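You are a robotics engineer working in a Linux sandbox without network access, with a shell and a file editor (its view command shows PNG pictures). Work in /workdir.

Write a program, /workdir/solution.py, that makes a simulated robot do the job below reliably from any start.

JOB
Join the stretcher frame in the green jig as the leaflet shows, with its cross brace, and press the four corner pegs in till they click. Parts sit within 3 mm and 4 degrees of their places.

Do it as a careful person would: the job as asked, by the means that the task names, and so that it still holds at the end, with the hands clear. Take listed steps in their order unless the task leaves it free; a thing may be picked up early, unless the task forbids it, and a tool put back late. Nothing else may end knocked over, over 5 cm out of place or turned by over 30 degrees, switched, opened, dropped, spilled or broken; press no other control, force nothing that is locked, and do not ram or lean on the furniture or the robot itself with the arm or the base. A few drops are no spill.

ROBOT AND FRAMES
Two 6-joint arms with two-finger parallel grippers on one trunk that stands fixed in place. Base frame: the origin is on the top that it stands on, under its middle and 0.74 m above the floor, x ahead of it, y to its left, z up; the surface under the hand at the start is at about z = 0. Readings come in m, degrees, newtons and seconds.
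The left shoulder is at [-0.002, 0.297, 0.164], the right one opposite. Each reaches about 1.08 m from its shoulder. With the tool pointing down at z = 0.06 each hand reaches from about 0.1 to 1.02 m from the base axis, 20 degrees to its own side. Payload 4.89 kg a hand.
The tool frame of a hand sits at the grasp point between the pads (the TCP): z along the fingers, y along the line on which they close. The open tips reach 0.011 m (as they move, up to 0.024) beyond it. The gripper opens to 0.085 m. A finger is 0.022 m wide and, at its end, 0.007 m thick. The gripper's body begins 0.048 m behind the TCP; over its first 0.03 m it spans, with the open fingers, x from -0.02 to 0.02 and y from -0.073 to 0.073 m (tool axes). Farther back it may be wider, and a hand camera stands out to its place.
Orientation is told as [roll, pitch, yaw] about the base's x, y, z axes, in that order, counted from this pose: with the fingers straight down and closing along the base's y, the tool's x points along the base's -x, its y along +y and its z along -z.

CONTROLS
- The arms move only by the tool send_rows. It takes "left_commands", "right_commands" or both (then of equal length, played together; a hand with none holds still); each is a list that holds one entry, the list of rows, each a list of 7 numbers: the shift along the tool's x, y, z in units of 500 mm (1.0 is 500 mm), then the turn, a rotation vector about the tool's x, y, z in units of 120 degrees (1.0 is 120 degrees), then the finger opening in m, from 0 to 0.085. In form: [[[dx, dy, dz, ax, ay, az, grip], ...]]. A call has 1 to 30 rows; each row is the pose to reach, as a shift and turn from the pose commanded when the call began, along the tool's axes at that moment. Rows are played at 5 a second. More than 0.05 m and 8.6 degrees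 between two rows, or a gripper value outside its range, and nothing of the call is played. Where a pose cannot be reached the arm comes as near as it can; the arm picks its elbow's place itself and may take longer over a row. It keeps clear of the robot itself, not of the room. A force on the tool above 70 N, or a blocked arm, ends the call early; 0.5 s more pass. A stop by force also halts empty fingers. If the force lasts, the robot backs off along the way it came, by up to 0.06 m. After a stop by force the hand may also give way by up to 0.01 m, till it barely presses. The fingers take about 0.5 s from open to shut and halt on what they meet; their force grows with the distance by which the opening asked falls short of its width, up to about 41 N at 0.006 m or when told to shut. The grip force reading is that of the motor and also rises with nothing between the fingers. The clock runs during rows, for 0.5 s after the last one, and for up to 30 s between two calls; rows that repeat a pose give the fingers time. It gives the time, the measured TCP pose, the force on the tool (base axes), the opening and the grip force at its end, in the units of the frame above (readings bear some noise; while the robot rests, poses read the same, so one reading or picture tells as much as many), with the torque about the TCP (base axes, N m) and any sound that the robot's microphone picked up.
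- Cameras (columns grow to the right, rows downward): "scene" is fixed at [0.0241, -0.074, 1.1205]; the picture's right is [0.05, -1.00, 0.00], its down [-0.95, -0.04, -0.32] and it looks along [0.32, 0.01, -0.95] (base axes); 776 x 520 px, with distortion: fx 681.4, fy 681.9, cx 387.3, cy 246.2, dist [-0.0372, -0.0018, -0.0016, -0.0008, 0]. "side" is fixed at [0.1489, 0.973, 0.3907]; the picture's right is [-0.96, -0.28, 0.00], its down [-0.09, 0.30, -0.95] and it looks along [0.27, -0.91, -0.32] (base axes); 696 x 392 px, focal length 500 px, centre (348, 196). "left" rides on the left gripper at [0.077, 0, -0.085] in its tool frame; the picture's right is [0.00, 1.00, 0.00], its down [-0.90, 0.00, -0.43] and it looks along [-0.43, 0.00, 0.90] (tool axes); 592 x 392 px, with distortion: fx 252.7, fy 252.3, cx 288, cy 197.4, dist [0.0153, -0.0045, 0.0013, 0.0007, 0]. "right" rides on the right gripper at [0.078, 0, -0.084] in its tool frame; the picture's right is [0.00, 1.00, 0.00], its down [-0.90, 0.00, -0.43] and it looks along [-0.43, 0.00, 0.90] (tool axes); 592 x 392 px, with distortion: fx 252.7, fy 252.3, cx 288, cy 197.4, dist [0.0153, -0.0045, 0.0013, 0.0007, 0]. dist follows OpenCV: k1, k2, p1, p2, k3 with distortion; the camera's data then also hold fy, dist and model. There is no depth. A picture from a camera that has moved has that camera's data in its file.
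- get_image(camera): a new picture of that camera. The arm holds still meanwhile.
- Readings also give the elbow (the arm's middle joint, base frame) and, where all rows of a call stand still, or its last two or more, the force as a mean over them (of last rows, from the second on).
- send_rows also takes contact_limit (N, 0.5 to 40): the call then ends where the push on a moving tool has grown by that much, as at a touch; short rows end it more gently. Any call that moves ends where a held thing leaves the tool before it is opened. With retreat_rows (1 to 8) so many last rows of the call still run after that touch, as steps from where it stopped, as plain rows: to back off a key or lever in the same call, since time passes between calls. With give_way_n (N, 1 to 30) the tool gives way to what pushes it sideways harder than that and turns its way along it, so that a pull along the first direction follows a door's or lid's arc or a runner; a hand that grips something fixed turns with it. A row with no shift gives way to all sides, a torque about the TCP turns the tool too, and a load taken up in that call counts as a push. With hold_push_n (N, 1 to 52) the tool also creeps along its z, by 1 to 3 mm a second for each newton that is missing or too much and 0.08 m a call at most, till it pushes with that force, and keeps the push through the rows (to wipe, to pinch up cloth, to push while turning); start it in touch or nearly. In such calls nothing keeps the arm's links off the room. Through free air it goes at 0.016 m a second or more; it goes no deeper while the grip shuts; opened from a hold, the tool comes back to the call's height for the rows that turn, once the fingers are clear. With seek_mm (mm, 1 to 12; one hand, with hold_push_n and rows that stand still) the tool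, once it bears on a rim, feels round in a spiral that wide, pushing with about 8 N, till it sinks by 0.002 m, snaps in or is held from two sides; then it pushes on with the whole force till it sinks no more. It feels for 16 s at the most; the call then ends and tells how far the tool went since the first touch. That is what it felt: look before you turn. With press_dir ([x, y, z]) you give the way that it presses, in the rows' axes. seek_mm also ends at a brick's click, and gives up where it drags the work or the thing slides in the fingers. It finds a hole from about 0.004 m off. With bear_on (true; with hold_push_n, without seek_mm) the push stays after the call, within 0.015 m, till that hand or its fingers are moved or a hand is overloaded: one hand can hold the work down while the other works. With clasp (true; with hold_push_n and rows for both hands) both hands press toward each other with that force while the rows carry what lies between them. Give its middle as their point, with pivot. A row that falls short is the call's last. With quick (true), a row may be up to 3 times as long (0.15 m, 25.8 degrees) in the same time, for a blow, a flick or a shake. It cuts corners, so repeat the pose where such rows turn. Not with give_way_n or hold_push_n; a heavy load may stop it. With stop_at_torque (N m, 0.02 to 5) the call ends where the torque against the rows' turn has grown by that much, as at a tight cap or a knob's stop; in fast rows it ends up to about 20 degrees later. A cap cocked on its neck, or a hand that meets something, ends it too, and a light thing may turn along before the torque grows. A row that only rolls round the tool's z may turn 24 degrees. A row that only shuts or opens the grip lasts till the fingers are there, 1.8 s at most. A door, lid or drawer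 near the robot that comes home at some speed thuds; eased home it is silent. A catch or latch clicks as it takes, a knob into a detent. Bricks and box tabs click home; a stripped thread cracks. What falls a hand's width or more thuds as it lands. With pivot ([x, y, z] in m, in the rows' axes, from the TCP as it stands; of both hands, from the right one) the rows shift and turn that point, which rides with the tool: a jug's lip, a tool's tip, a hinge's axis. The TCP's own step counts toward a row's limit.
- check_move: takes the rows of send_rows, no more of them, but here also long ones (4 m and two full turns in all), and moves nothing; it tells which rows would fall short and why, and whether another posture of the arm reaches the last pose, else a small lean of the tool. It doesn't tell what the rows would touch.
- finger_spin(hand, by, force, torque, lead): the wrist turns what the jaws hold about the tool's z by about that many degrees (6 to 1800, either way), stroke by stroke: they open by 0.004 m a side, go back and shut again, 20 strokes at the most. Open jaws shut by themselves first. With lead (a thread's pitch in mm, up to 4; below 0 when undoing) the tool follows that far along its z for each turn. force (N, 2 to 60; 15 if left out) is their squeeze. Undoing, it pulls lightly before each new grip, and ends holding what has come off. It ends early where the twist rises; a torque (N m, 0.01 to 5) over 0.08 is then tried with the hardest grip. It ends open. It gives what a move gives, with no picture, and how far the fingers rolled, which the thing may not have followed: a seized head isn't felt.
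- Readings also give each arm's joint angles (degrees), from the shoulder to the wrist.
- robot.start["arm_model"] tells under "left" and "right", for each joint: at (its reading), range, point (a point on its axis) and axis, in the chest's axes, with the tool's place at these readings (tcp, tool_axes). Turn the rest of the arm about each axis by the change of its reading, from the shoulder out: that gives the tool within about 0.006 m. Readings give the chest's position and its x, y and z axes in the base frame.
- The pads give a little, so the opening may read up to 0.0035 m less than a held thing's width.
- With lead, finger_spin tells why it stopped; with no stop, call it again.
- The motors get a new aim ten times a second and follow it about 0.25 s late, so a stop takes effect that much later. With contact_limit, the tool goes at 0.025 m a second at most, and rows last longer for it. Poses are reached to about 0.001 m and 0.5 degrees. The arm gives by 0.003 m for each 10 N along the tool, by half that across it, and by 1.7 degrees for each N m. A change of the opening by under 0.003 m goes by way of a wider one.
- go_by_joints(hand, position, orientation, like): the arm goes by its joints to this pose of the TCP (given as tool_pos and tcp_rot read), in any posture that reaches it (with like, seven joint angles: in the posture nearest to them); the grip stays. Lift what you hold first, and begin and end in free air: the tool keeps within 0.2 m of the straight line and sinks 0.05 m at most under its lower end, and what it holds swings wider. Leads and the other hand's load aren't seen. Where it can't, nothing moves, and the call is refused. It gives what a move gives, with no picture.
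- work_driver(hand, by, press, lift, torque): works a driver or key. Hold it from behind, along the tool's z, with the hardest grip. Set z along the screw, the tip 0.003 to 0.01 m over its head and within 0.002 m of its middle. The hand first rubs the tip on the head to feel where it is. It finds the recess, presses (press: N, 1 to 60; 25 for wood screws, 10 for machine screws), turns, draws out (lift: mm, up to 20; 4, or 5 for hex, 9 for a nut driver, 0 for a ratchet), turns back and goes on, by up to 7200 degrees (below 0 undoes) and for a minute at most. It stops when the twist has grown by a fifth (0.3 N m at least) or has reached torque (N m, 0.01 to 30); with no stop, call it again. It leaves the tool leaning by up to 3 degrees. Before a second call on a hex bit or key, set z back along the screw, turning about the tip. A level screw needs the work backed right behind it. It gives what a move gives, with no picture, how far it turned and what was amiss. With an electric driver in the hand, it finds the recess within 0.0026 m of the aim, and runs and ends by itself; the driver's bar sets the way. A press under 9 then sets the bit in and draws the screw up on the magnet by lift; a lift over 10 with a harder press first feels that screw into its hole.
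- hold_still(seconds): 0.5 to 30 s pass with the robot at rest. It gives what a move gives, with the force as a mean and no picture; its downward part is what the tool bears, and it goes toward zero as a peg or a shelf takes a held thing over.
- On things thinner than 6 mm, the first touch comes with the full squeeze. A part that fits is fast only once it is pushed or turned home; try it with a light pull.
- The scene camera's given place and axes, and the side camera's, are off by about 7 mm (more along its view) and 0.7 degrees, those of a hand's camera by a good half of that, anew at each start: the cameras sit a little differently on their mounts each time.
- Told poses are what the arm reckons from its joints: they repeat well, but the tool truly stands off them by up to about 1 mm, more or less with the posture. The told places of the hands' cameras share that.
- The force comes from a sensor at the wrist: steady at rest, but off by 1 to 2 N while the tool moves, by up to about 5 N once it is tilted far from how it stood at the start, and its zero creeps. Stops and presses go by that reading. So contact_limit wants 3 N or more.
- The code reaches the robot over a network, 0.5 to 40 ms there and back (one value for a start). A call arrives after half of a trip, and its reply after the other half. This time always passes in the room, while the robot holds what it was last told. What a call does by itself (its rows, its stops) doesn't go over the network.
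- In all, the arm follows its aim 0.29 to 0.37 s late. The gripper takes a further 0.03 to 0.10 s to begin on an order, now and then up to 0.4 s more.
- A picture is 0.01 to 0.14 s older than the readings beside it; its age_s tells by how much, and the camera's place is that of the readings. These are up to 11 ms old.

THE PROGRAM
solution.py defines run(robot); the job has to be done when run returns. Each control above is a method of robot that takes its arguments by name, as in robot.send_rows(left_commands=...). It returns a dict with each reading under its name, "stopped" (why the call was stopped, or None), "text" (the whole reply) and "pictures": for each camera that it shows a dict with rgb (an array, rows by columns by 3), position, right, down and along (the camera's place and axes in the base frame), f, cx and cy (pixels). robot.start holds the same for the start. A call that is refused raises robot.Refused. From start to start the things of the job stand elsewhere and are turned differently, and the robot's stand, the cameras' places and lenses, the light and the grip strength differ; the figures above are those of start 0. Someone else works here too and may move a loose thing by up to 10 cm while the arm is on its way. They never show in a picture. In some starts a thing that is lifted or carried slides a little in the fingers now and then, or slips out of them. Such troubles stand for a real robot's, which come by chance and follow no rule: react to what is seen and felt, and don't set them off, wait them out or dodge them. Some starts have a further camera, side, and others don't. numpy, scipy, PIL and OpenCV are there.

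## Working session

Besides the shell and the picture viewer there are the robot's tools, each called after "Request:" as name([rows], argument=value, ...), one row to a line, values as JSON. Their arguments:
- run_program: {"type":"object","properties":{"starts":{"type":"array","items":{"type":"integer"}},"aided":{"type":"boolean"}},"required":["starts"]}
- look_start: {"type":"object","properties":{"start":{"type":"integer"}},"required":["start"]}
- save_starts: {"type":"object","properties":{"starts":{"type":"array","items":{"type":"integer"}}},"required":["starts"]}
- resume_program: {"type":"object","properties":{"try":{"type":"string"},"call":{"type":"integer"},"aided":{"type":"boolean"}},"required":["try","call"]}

Start 0 reads:
t: 0.0
left_tool_pos: [0.5606, 0.0169, 0.3084]
left_tcp_rot: [0.0, 0.0, 0.0]
left_ft_force: [0.0, 0.0, 0.0]
left_moment: [0.0, 0.0, 0.0]
left_finger_gap: 0.0852
left_grip_force: 0.1
left_joint angles: [26.8, 18.8, 0.0, 73.5, 92.3, 90.0, 26.8]
left_elbow: [0.1789, 0.352, 0.5661]
right_tool_pos: [0.3653, -0.4258, 0.3534]
right_tcp_rot: [0.0, 0.0, 0.0]
right_ft_force: [0.0, 0.0, 0.0]
right_moment: [0.0, 0.0, 0.0]
right_finger_gap: 0.0852
right_grip_force: 0.2
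right_joint angles: [-27.1, -30.0, 0.0, 110.7, 80.7, 90.0, -27.1]
right_elbow: [-0.1258, -0.3171, 0.532]
chest position: [-0.0, 0.0002, 0.1638]
chest axes: [[1.0, 0.0, 0.0], [0.0, 1.0, 0.0], [0.0, 0.0, 1.0]]
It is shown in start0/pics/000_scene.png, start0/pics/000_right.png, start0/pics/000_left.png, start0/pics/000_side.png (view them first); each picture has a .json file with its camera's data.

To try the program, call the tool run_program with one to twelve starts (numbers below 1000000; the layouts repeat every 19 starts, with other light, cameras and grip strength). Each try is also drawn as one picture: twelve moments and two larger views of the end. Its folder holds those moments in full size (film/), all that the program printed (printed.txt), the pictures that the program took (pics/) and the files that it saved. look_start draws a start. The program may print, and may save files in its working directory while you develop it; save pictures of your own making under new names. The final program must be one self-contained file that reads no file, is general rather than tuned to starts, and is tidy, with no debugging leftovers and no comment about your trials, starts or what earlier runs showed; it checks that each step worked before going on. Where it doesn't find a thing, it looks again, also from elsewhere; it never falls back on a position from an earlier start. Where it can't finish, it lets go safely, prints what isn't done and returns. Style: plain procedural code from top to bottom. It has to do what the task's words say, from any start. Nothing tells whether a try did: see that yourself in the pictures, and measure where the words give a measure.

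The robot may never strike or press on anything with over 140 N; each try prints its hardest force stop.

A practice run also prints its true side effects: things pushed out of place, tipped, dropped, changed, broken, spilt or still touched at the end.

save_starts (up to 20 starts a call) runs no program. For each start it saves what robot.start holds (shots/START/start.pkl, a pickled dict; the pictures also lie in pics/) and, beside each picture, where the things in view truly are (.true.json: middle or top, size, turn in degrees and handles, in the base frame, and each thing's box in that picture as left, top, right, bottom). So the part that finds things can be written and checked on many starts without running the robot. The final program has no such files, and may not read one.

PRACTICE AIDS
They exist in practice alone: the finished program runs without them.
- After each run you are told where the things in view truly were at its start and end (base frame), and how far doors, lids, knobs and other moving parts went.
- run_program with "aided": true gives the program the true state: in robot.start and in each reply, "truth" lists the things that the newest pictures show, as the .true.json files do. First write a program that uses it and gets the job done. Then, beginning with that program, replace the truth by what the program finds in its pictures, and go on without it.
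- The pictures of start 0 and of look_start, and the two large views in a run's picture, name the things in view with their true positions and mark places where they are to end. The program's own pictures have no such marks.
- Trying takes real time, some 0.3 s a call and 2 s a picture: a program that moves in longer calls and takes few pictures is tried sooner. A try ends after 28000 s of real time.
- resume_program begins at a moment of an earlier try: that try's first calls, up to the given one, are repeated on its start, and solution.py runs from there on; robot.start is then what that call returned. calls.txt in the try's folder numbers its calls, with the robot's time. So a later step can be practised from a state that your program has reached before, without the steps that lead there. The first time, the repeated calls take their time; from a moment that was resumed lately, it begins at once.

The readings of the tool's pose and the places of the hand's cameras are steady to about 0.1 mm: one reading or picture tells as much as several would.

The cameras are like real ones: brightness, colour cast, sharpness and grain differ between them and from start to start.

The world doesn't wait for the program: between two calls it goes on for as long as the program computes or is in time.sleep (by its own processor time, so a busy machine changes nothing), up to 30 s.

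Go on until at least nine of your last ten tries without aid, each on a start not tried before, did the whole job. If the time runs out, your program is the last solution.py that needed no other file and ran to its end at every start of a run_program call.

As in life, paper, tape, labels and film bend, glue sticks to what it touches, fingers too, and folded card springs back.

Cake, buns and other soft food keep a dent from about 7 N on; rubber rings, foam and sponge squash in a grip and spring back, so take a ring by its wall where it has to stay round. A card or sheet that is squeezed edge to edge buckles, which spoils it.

```bash
cd /workdir; ls -laR . | head -50; for f in start0/pics/*.json; do echo $f; cat $f; echo; done
```

```text
.:
total 16
drwxr-xr-x  4 agent agent 4096 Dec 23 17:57 .
drwxr-xr-x 22 root  root  4096 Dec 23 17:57 ..
drwxr-xr-x  2 agent agent 4096 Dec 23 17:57 pics
drwxr-xr-x  3 agent agent 4096 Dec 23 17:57 start0

./pics:
total 8
drwxr-xr-x 2 agent agent 4096 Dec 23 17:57 .
drwxr-xr-x 4 agent agent 4096 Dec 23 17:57 ..

./start0:
total 12
drwxr-xr-x 3 agent agent 4096 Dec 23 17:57 .
drwxr-xr-x 4 agent agent 4096 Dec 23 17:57 ..
drwxr-xr-x 2 agent agent 4096 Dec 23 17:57 pics

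./start0/pics:
total 1596
drwxr-xr-x 2 agent agent   4096 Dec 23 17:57 .
drwxr-xr-x 3 agent agent   4096 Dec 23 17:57 ..
-rw-r--r-- 1 agent agent    271 Jan  1  1970 000_left.json
-rw-r--r-- 1 agent agent 301692 Jan  1  1970 000_left.png
-rw-r--r-- 1 agent agent    274 Jan  1  1970 000_right.json
-rw-r--r-- 1 agent agent 337435 Jan  1  1970 000_right.png
-rw-r--r-- 1 agent agent    278 Jan  1  1970 000_scene.json
-rw-r--r-- 1 agent agent 560602 Jan  1  1970 000_scene.png
-rw-r--r-- 1 agent agent    198 Jan  1  1970 000_side.json
-rw-r--r-- 1 agent agent 405388 Jan  1  1970 000_side.png
start0/pics/000_left.json
{"position": [0.4837, 0.0172, 0.3936], "right": [0.0003, 1.0, -0.0008], "down": [0.9031, 0.0, 0.4294], "along": [0.4294, -0.0008, -0.9031], "f": 252.7, "cx": 288.0, "cy": 197.4, "fy": 252.3, "dist": [0.0153, -0.0045, 0.0013, 0.0007, 0], "model": "radial", "age_s": 0.016}
start0/pics/000_right.json
{"position": [0.2875, -0.4254, 0.437], "right": [0.0002, 1.0, -0.0008], "down": [0.9029, 0.0001, 0.4298], "along": [0.4298, -0.0008, -0.9029], "f": 252.7, "cx": 288.0, "cy": 197.4, "fy": 252.3, "dist": [0.0153, -0.0045, 0.0013, 0.0007, 0], "model": "radial", "age_s": 0.034}
start0/pics/000_scene.json
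{"position": [0.0241, -0.074, 1.1205], "right": [0.0463, -0.9989, 0.0], "down": [-0.9473, -0.0439, -0.3174], "along": [0.317, 0.0147, -0.9483], "f": 681.4, "cx": 387.3, "cy": 246.2, "fy": 681.9, "dist": [-0.0372, -0.0018, -0.0016, -0.0008, 0], "model": "radial", "age_s": 0.064}
start0/pics/000_side.json
{"position": [0.1489, 0.973, 0.3907], "right": [-0.9599, -0.2804, 0.0], "down": [-0.0889, 0.3044, -0.9484], "along": [0.2659, -0.9103, -0.3171], "f": 499.9, "cx": 348.0, "cy": 196.0, "age_s": 0.072}
```

View /workdir/start0/pics/000_scene.png

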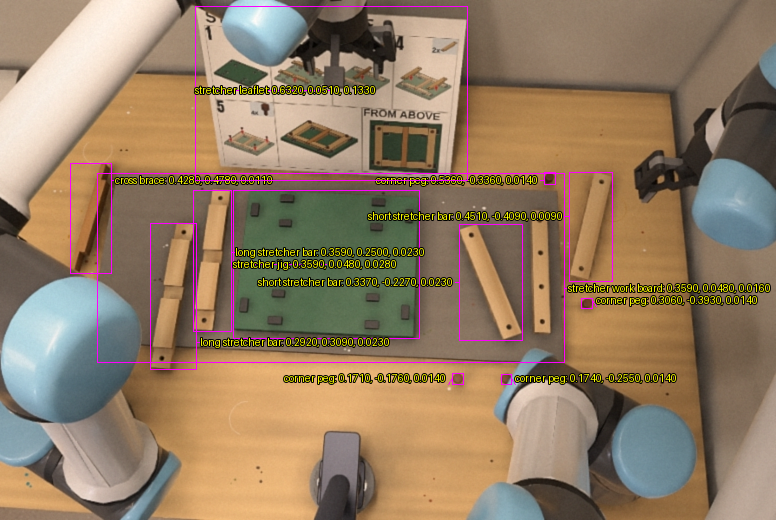

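View /workdir/start0/pics/000_left.png

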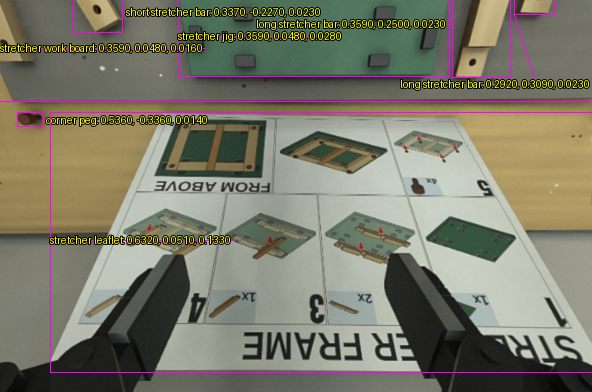

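View /workdir/start0/pics/000_right.png

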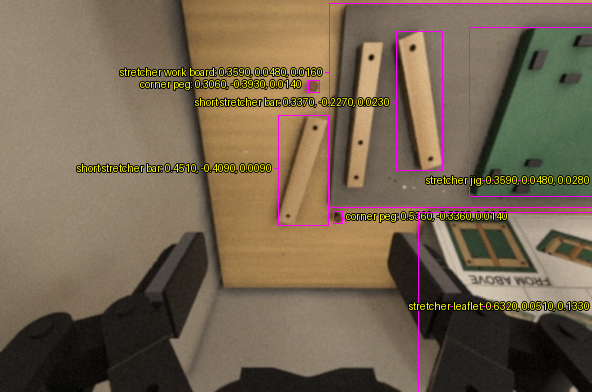

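View /workdir/start0/pics/000_side.png

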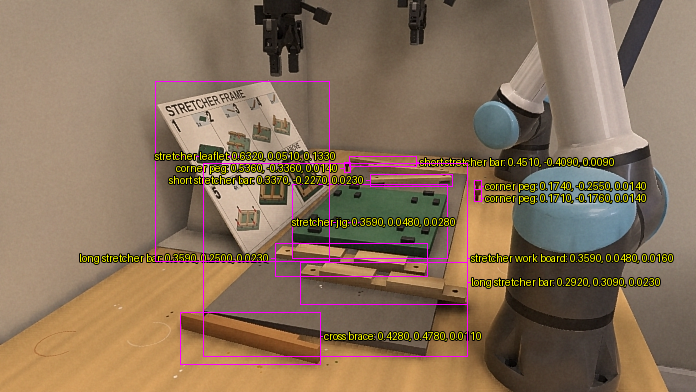

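Request:
save_starts(starts=[0,1,2,3,4,5,6,7,8,9,10,11,12,13,14,15,16,17,18])

```text
shots/0: start.pkl, pics/000_scene.true.json, pics/000_right.true.json, pics/000_left.true.json, pics/000_side.true.json
shots/1: start.pkl, pics/000_scene.true.json, pics/000_right.true.json, pics/000_left.true.json, pics/000_side.true.json
shots/2: start.pkl, pics/000_scene.true.json, pics/000_right.true.json, pics/000_left.true.json, pics/000_side.true.json
shots/3: start.pkl, pics/000_scene.true.json, pics/000_right.true.json, pics/000_left.true.json, pics/000_side.true.json
shots/4: start.pkl, pics/000_scene.true.json, pics/000_right.true.json, pics/000_left.true.json, pics/000_side.true.json
shots/5: start.pkl, pics/000_scene.true.json, pics/000_right.true.json, pics/000_left.true.json, pics/000_side.true.json
shots/6: start.pkl, pics/000_scene.true.json, pics/000_right.true.json, pics/000_left.true.json, pics/000_side.true.json
shots/7: start.pkl, pics/000_scene.true.json, pics/000_right.true.json, pics/000_left.true.json, pics/000_side.true.json
shots/8: start.pkl, pics/000_scene.true.json, pics/000_right.true.json, pics/000_left.true.json, pics/000_side.true.json
shots/9: start.pkl, pics/000_scene.true.json, pics/000_right.true.json, pics/000_left.true.json, pics/000_side.true.json
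shots/10: start.pkl, pics/000_scene.true.json, pics/000_right.true.json, pics/000_left.true.json, pics/000_side.true.json
shots/11: start.pkl, pics/000_scene.true.json, pics/000_right.true.json, pics/000_left.true.json, pics/000_side.true.json
shots/12: start.pkl, pics/000_scene.true.json, pics/000_right.true.json, pics/000_left.true.json, pics/000_side.true.json
shots/13: start.pkl, pics/000_scene.true.json, pics/000_right.true.json, pics/000_left.true.json, pics/000_side.true.json
shots/14: start.pkl, pics/000_scene.true.json, pics/000_right.true.json, pics/000_left.true.json, pics/000_side.true.json
shots/15: start.pkl, pics/000_scene.true.json, pics/000_right.true.json, pics/000_left.true.json, pics/000_side.true.json
shots/16: start.pkl, pics/000_scene.true.json, pics/000_right.true.json, pics/000_left.true.json, pics/000_side.true.json
shots/17: start.pkl, pics/000_scene.true.json, pics/000_right.true.json, pics/000_left.true.json, pics/000_side.true.json
shots/18: start.pkl, pics/000_scene.true.json, pics/000_right.true.json, pics/000_left.true.json, pics/000_side.true.json
```

```bash
cd /workdir; ls -R shots | head -60; nproc; free -g; python3 -c "import cv2, scipy, numpy, sys; print(cv2.__version__, scipy.__version__, numpy.__version__, sys.version)"; pip list 2>/dev/null
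```

```text
shots:
0
1
10
11
12
13
14
15
16
17
18
2
3
4
5
6
7
8
9

shots/0:
pics
start.pkl

shots/0/pics:
000_left.json
000_left.png
000_left.true.json
000_right.json
000_right.png
000_right.true.json
000_scene.json
000_scene.png
000_scene.true.json
000_side.json
000_side.png
000_side.true.json

shots/1:
pics
start.pkl

shots/1/pics:
000_left.json
000_left.png
000_left.true.json
000_right.json
000_right.png
000_right.true.json
000_scene.json
000_scene.png
000_scene.true.json
000_side.json
000_side.png
000_side.true.json

shots/10:
pics
start.pkl
2
               total        used        free      shared  buff/cache   available
Mem:               3           0           3           0           0           3
Swap:              0           0           0
4.12.0 1.16.1 2.3.5 3.13.15 (main, Aug  5 2026, 12:25:43) [GCC 15.3.0]
```

```bash
cd /workdir; cat shots/0/pics/000_scene.true.json; echo; python3 -c "
import pickle
d=pickle.load(open('shots/0/start.pkl','rb'))
for k,v in d.items():
    if k=='pictures':
        for c,p in v.items(): print(c,{a:(b if a!='rgb' else b.shape) for a,b in p.items()})
    else: print(k,':',v)
"
```

```text
{"time_s": 0.0, "things": [{"name": "stretcher jig", "centre": [0.359, 0.048, 0.028], "size": [0.3, 0.25, 0.028], "yaw": -90.0, "tilt": 0, "foot_top_z": [0.014, 0.042], "box": [233, 190, 419, 338]}, {"name": "long stretcher bar", "centre": [0.359, 0.25, 0.023], "size": [0.254, 0.032, 0.018], "yaw": 0.0, "tilt": 0, "foot_top_z": [0.014, 0.032], "box": [193, 190, 231, 331]}, {"name": "short stretcher bar", "centre": [0.337, -0.227, 0.023], "size": [0.203, 0.032, 0.018], "yaw": -158.0, "tilt": 0, "foot_top_z": [0.014, 0.032], "box": [459, 224, 522, 340]}, {"name": "long stretcher bar", "centre": [0.292, 0.309, 0.023], "size": [0.254, 0.032, 0.018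], "yaw": 178.0, "tilt": 0, "foot_top_z": [0.014, 0.032], "box": [150, 223, 196, 369]}, {"name": "short stretcher bar", "centre": [0.451, -0.409, 0.009], "size": [0.203, 0.032, 0.018], "yaw": 165.0, "tilt": 0, "foot_top_z": [0.0, 0.018], "box": [569, 172, 612, 281]}, {"name": "cross brace", "centre": [0.428, 0.478, 0.011], "size": [0.203, 0.022, 0.018], "yaw": -6.0, "tilt": 90, "foot_top_z": [0.0, 0.022], "box": [70, 163, 111, 273]}, {"name": "corner peg", "centre": [0.536, -0.336, 0.014], "size": [0.016, 0.016, 0.027], "yaw": -52.0, "tilt": 0, "foot_top_z": [0.0, 0.027], "box": [544, 172, 555, 184]}, {"name": "corner peg", "centre": [0.174, -0.255, 0.014], "size": [0.016, 0.016, 0.027], "yaw": -154.0, "tilt": 0, "foot_top_z": [0.0, 0.027], "box": [501, 374, 511, 384]}, {"name": "corner peg", "centre": [0.171, -0.176, 0.014], "size": [0.016, 0.016, 0.027], "yaw": -147.0, "tilt": 0, "foot_top_z": [0.0, 0.027], "box": [452, 373, 463, 384]}, {"name": "corner peg", "centre": [0.306, -0.393, 0.014], "size": [0.016, 0.016, 0.027], "yaw": -133.0, "tilt": 0, "foot_top_z": [0.0, 0.027], "box": [581, 298, 592, 308]}, {"name": "stretcher leaflet", "centre": [0.632, 0.051, 0.133], "size": [0.42, 0.193, 0.265], "yaw": -91.0, "tilt": 0, "foot_top_z": [0.0, 0.265], "box": [195, 6, 467, 180]}, {"name": "stretcher work board", "centre": [0.359, 0.048, 0.016], "size": [0.8, 0.31, 0.032], "yaw": -90.0, "tilt": 0, "foot_top_z": [0.0, 0.032], "box": [97, 173, 564, 362]}]}
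stopped : None
text : t: 0.0
left_tool_pos: [0.5606, 0.0169, 0.3084]
left_tcp_rot: [0.0, 0.0, 0.0]
left_ft_force: [0.0, 0.0, 0.0]
left_moment: [0.0, 0.0, 0.0]
left_finger_gap: 0.0852
left_grip_force: 0.1
left_joint angles: [26.8, 18.8, 0.0, 73.5, 92.3, 90.0, 26.8]
left_elbow: [0.1789, 0.352, 0.5661]
right_tool_pos: [0.3653, -0.4258, 0.3534]
right_tcp_rot: [0.0, 0.0, 0.0]
right_ft_force: [0.0, 0.0, 0.0]
right_moment: [0.0, 0.0, 0.0]
right_finger_gap: 0.0852
right_grip_force: 0.2
right_joint angles: [-27.1, -30.0, 0.0, 110.7, 80.7, 90.0, -27.1]
right_elbow: [-0.1258, -0.3171, 0.532]
chest position: [-0.0, 0.0002, 0.1638]
chest axes: [[1.0, 0.0, 0.0], [0.0, 1.0, 0.0], [0.0, 0.0, 1.0]]
t : 0.0
left_tool_pos : [0.5606, 0.0169, 0.3084]
left_tcp_rot : [0.0, 0.0, 0.0]
left_ft_force : [0.0, 0.0, 0.0]
left_moment : [0.0, 0.0, 0.0]
left_finger_gap : 0.0852
left_grip_force : 0.1
left_joint angles : [26.8, 18.8, 0.0, 73.5, 92.3, 90.0, 26.8]
left_elbow : [0.1789, 0.352, 0.5661]
right_tool_pos : [0.3653, -0.4258, 0.3534]
right_tcp_rot : [0.0, 0.0, 0.0]
right_ft_force : [0.0, 0.0, 0.0]
right_moment : [0.0, 0.0, 0.0]
right_finger_gap : 0.0852
right_grip_force : 0.2
right_joint angles : [-27.1, -30.0, 0.0, 110.7, 80.7, 90.0, -27.1]
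right_elbow : [-0.1258, -0.3171, 0.532]
chest position : [-0.0, 0.0002, 0.1638]
chest axes : [[1.0, 0.0, 0.0], [0.0, 1.0, 0.0], [0.0, 0.0, 1.0]]
scene {'position': array([ 0.0241, -0.074 ,  1.1205]), 'right': array([ 0.0463, -0.9989,  0.    ]), 'down': array([-0.9473, -0.0439, -0.3174]), 'along': array([ 0.317 ,  0.0147, -0.9483]), 'f': 681.4, 'cx': 387.3, 'cy': 246.2, 'fy': 681.9, 'dist': array([-0.0372, -0.0018, -0.0016, -0.0008,  0.    ]), 'model': 'radial', 'age_s': 0.064, 'rgb': (520, 776, 3)}
right {'position': array([ 0.2875, -0.4254,  0.437 ]), 'right': array([ 2.e-04,  1.e+00, -8.e-04]), 'down': array([9.029e-01, 1.000e-04, 4.298e-01]), 'along': array([ 4.298e-01, -8.000e-04, -9.029e-01]), 'f': 252.7, 'cx': 288.0, 'cy': 197.4, 'fy': 252.3, 'dist': array([ 0.0153, -0.0045,  0.0013,  0.0007,  0.    ]), 'model': 'radial', 'age_s': 0.034, 'rgb': (392, 592, 3)}
left {'position': array([0.4837, 0.0172, 0.3936]), 'right': array([ 3.e-04,  1.e+00, -8.e-04]), 'down': array([0.9031, 0.    , 0.4294]), 'along': array([ 4.294e-01, -8.000e-04, -9.031e-01]), 'f': 252.7, 'cx': 288.0, 'cy': 197.4, 'fy': 252.3, 'dist': array([ 0.0153, -0.0045,  0.0013,  0.0007,  0.    ]), 'model': 'radial', 'age_s': 0.016, 'rgb': (392, 592, 3)}
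side {'position': array([0.1489, 0.973 , 0.3907]), 'right': array([-0.9599, -0.2804,  0.    ]), 'down': array([-0.0889,  0.3044, -0.9484]), 'along': array([ 0.2659, -0.9103, -0.3171]), 'f': 499.9, 'cx': 348.0, 'cy': 196.0, 'age_s': 0.072, 'rgb': (392, 696, 3)}
arm_model : {'left': {'at': [26.81, 18.81, 0.0, 73.51, 92.3, 90.01, 26.78], 'range': [[-170.0, 170.0], [-95.0, 112.0], [0.0, 0.0], [2.0, 164.0], [-66.0, 273.0], [-170.0, 170.0], [-175.0, 175.0]], 'point': [[0.06, 0.42, 0.0], [-0.0023, 0.2968, 0.0], [-0.0023, 0.2968, 0.0], [0.1791, 0.352, 0.4023], [0.5287, 0.1753, 0.3865], [0.4714, 0.0619, 0.3865], [0.5606, 0.0168, 0.2865]], 'axis': [[0.0, 0.0, -1.0], [0.4511, 0.8925, 0.0], [0.0, 0.0, 0.0], [0.4511, 0.8925, 0.0], [-0.4511, -0.8925, 0.0], [0.8925, -0.4511, -0.0002], [0.0001, -0.0002, 1.0]], 'slides': [False, False, False, False, False, False, False], 'tcp': [0.5606, 0.0169, 0.1445], 'tool_axes': [[-1.0, 0.0005, 0.0001], [0.0005, 1.0, 0.0002], [-0.0001, 0.0002, -1.0]]}, 'right': {'at': [-27.13, -30.02, 0.0, 110.69, 80.68, 90.0, -27.11], 'range': [[-170.0, 170.0], [-95.0, 112.0], [0.0, 0.0], [2.0, 164.0], [-66.0, 273.0], [-170.0, 170.0], [-175.0, 175.0]], 'point': [[0.06, -0.42, 0.0], [0.1229, -0.2972, 0.0], [0.1229, -0.2972, 0.0], [-0.126, -0.3168, 0.368], [0.2182, -0.4932, 0.4316], [0.2761, -0.3802, 0.4316], [0.3652, -0.4258, 0.3316]], 'axis': [[0.0, 0.0, 1.0], [0.456, 0.89, 0.0], [0.0, 0.0, 0.0], [0.456, 0.89, 0.0], [-0.456, -0.89, 0.0], [-0.89, 0.456, -0.0001], [0.0001, 0.0, -1.0]], 'slides': [False, False, False, False, False, False, False], 'tcp': [0.3652, -0.4258, 0.1895], 'tool_axes': [[-1.0, 0.0003, -0.0001], [0.0003, 1.0, 0.0], [0.0001, 0.0, -1.0]]}}
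```

```bash
cd /workdir; mkdir -p tmp; python3 -c "
import cv2,numpy as np,pickle
ims=[]
for s in range(19):
    d=pickle.load(open(f'shots/{s}/start.pkl','rb'))
    im=d['pictures']['scene']['rgb'][:,:,::-1].copy()
    print(s,im.shape,list(d['pictures']),d['pictures']['left']['rgb'].shape,d['pictures']['left']['f'],d['pictures']['scene']['position'],d['left_tool_pos'],d['right_tool_pos'])
    im=cv2.resize(im,(776,520))
    cv2.putText(im,str(s),(10,30),0,1,(0,0,255),2)
    ims.append(im)
ims.append(ims[0]*0)
for k in range(5):
    a=ims[4*k:4*k+4]
    cv2.imwrite(f'tmp/m{k}.png',np.vstack([np.hstack(a[:2]),np.hstack(a[2:])]))
"
```

```text
0 (520, 776, 3) ['scene', 'right', 'left', 'side'] (392, 592, 3) 252.7 [ 0.0241 -0.074   1.1205] [0.5606, 0.0169, 0.3084] [0.3653, -0.4258, 0.3534]
1 (520, 776, 3) ['scene', 'right', 'left', 'side'] (392, 592, 3) 252.7 [ 0.3305 -0.0075  1.1545] [0.5578, 0.0588, 0.2644] [0.4205, -0.3712, 0.3129]
2 (520, 776, 3) ['scene', 'right', 'left', 'side'] (392, 592, 3) 252.7 [ 0.0254 -0.0906  1.1302] [0.4742, -0.0319, 0.2599] [0.4016, -0.4635, 0.3358]
3 (520, 776, 3) ['scene', 'right', 'left', 'side'] (392, 592, 3) 252.7 [-0.0064  0.2532  1.1263] [0.4491, 0.4797, 0.3387] [0.4235, -0.3679, 0.3628]
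4 (520, 776, 3) ['scene', 'right', 'left', 'side'] (392, 592, 3) 252.7 [0.139  0.0816 1.123 ] [0.5466, 0.1261, 0.264] [0.4613, -0.3197, 0.3658]
5 (520, 776, 3) ['scene', 'right', 'left', 'side'] (392, 592, 3) 252.7 [-0.0069 -0.1239  1.1339] [0.4667, -0.0867, 0.3583] [0.3749, -0.4176, 0.2859]
6 (520, 776, 3) ['scene', 'right', 'left', 'side'] (392, 592, 3) 252.7 [-0.0394 -0.0473  1.1449] [0.4666, 0.0867, 0.3557] [0.5936, -0.3326, 0.2608]
7 (520, 776, 3) ['scene', 'right', 'left', 'side'] (392, 592, 3) 252.7 [ 0.019  -0.1161  1.1098] [0.5537, 0.0889, 0.3102] [0.5253, -0.3632, 0.2867]
8 (520, 776, 3) ['scene', 'right', 'left', 'side'] (392, 592, 3) 252.7 [-0.0356  0.1192  1.0493] [0.3845, -0.0528, 0.353] [0.3638, -0.427, 0.257]
9 (520, 776, 3) ['scene', 'right', 'left', 'side'] (392, 592, 3) 252.7 [ 0.0342 -0.0709  1.071 ] [0.5593, 0.0472, 0.3135] [0.3354, -0.3361, 0.3072]
10 (520, 776, 3) ['scene', 'right', 'left', 'side'] (392, 592, 3) 252.7 [0.0653 0.0908 1.0683] [0.5504, 0.1084, 0.3111] [0.5129, -0.2824, 0.2711]
11 (520, 776, 3) ['scene', 'right', 'left', 'side'] (392, 592, 3) 252.7 [-0.0635 -0.0757  1.1185] [0.5576, 0.0634, 0.2752] [0.3382, -0.333, 0.3249]
12 (520, 776, 3) ['scene', 'right', 'left', 'side'] (392, 592, 3) 252.7 [ 0.1485 -0.0232  1.1389] [0.4672, -0.0829, 0.3645] [0.4819, -0.5555, 0.3194]
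13 (520, 776, 3) ['scene', 'right', 'left', 'side'] (392, 592, 3) 252.7 [ 0.0399 -0.1869  1.0787] [0.5612, 0.0098, 0.3103] [0.3168, -0.3536, 0.2996]
14 (520, 776, 3) ['scene', 'right', 'left', 'side'] (392, 592, 3) 252.7 [ 0.0342 -0.1917  1.0633] [0.5577, 0.0612, 0.2751] [0.5133, -0.2816, 0.2754]
15 (520, 776, 3) ['scene', 'right', 'left', 'side'] (392, 592, 3) 252.7 [-0.0235  0.0412  1.1426] [0.5608, 0.0193, 0.2599] [0.4083, -0.3849, 0.3506]
16 (520, 776, 3) ['scene', 'right', 'left', 'side'] (392, 592, 3) 252.7 [-0.0048 -0.1852  1.0878] [0.5617, -0.0013, 0.3244] [0.3312, -0.3395, 0.3141]
17 (520, 776, 3) ['scene', 'right', 'left', 'side'] (392, 592, 3) 252.7 [ 0.0928 -0.0834  1.0932] [0.6421, 0.0822, 0.2572] [0.4301, -0.3606, 0.3481]
18 (520, 776, 3) ['scene', 'right', 'left', 'side'] (392, 592, 3) 252.7 [-0.0115 -0.1405  1.1133] [0.4751, -0.0038, 0.2716] [0.407, -0.3864, 0.3484]
```

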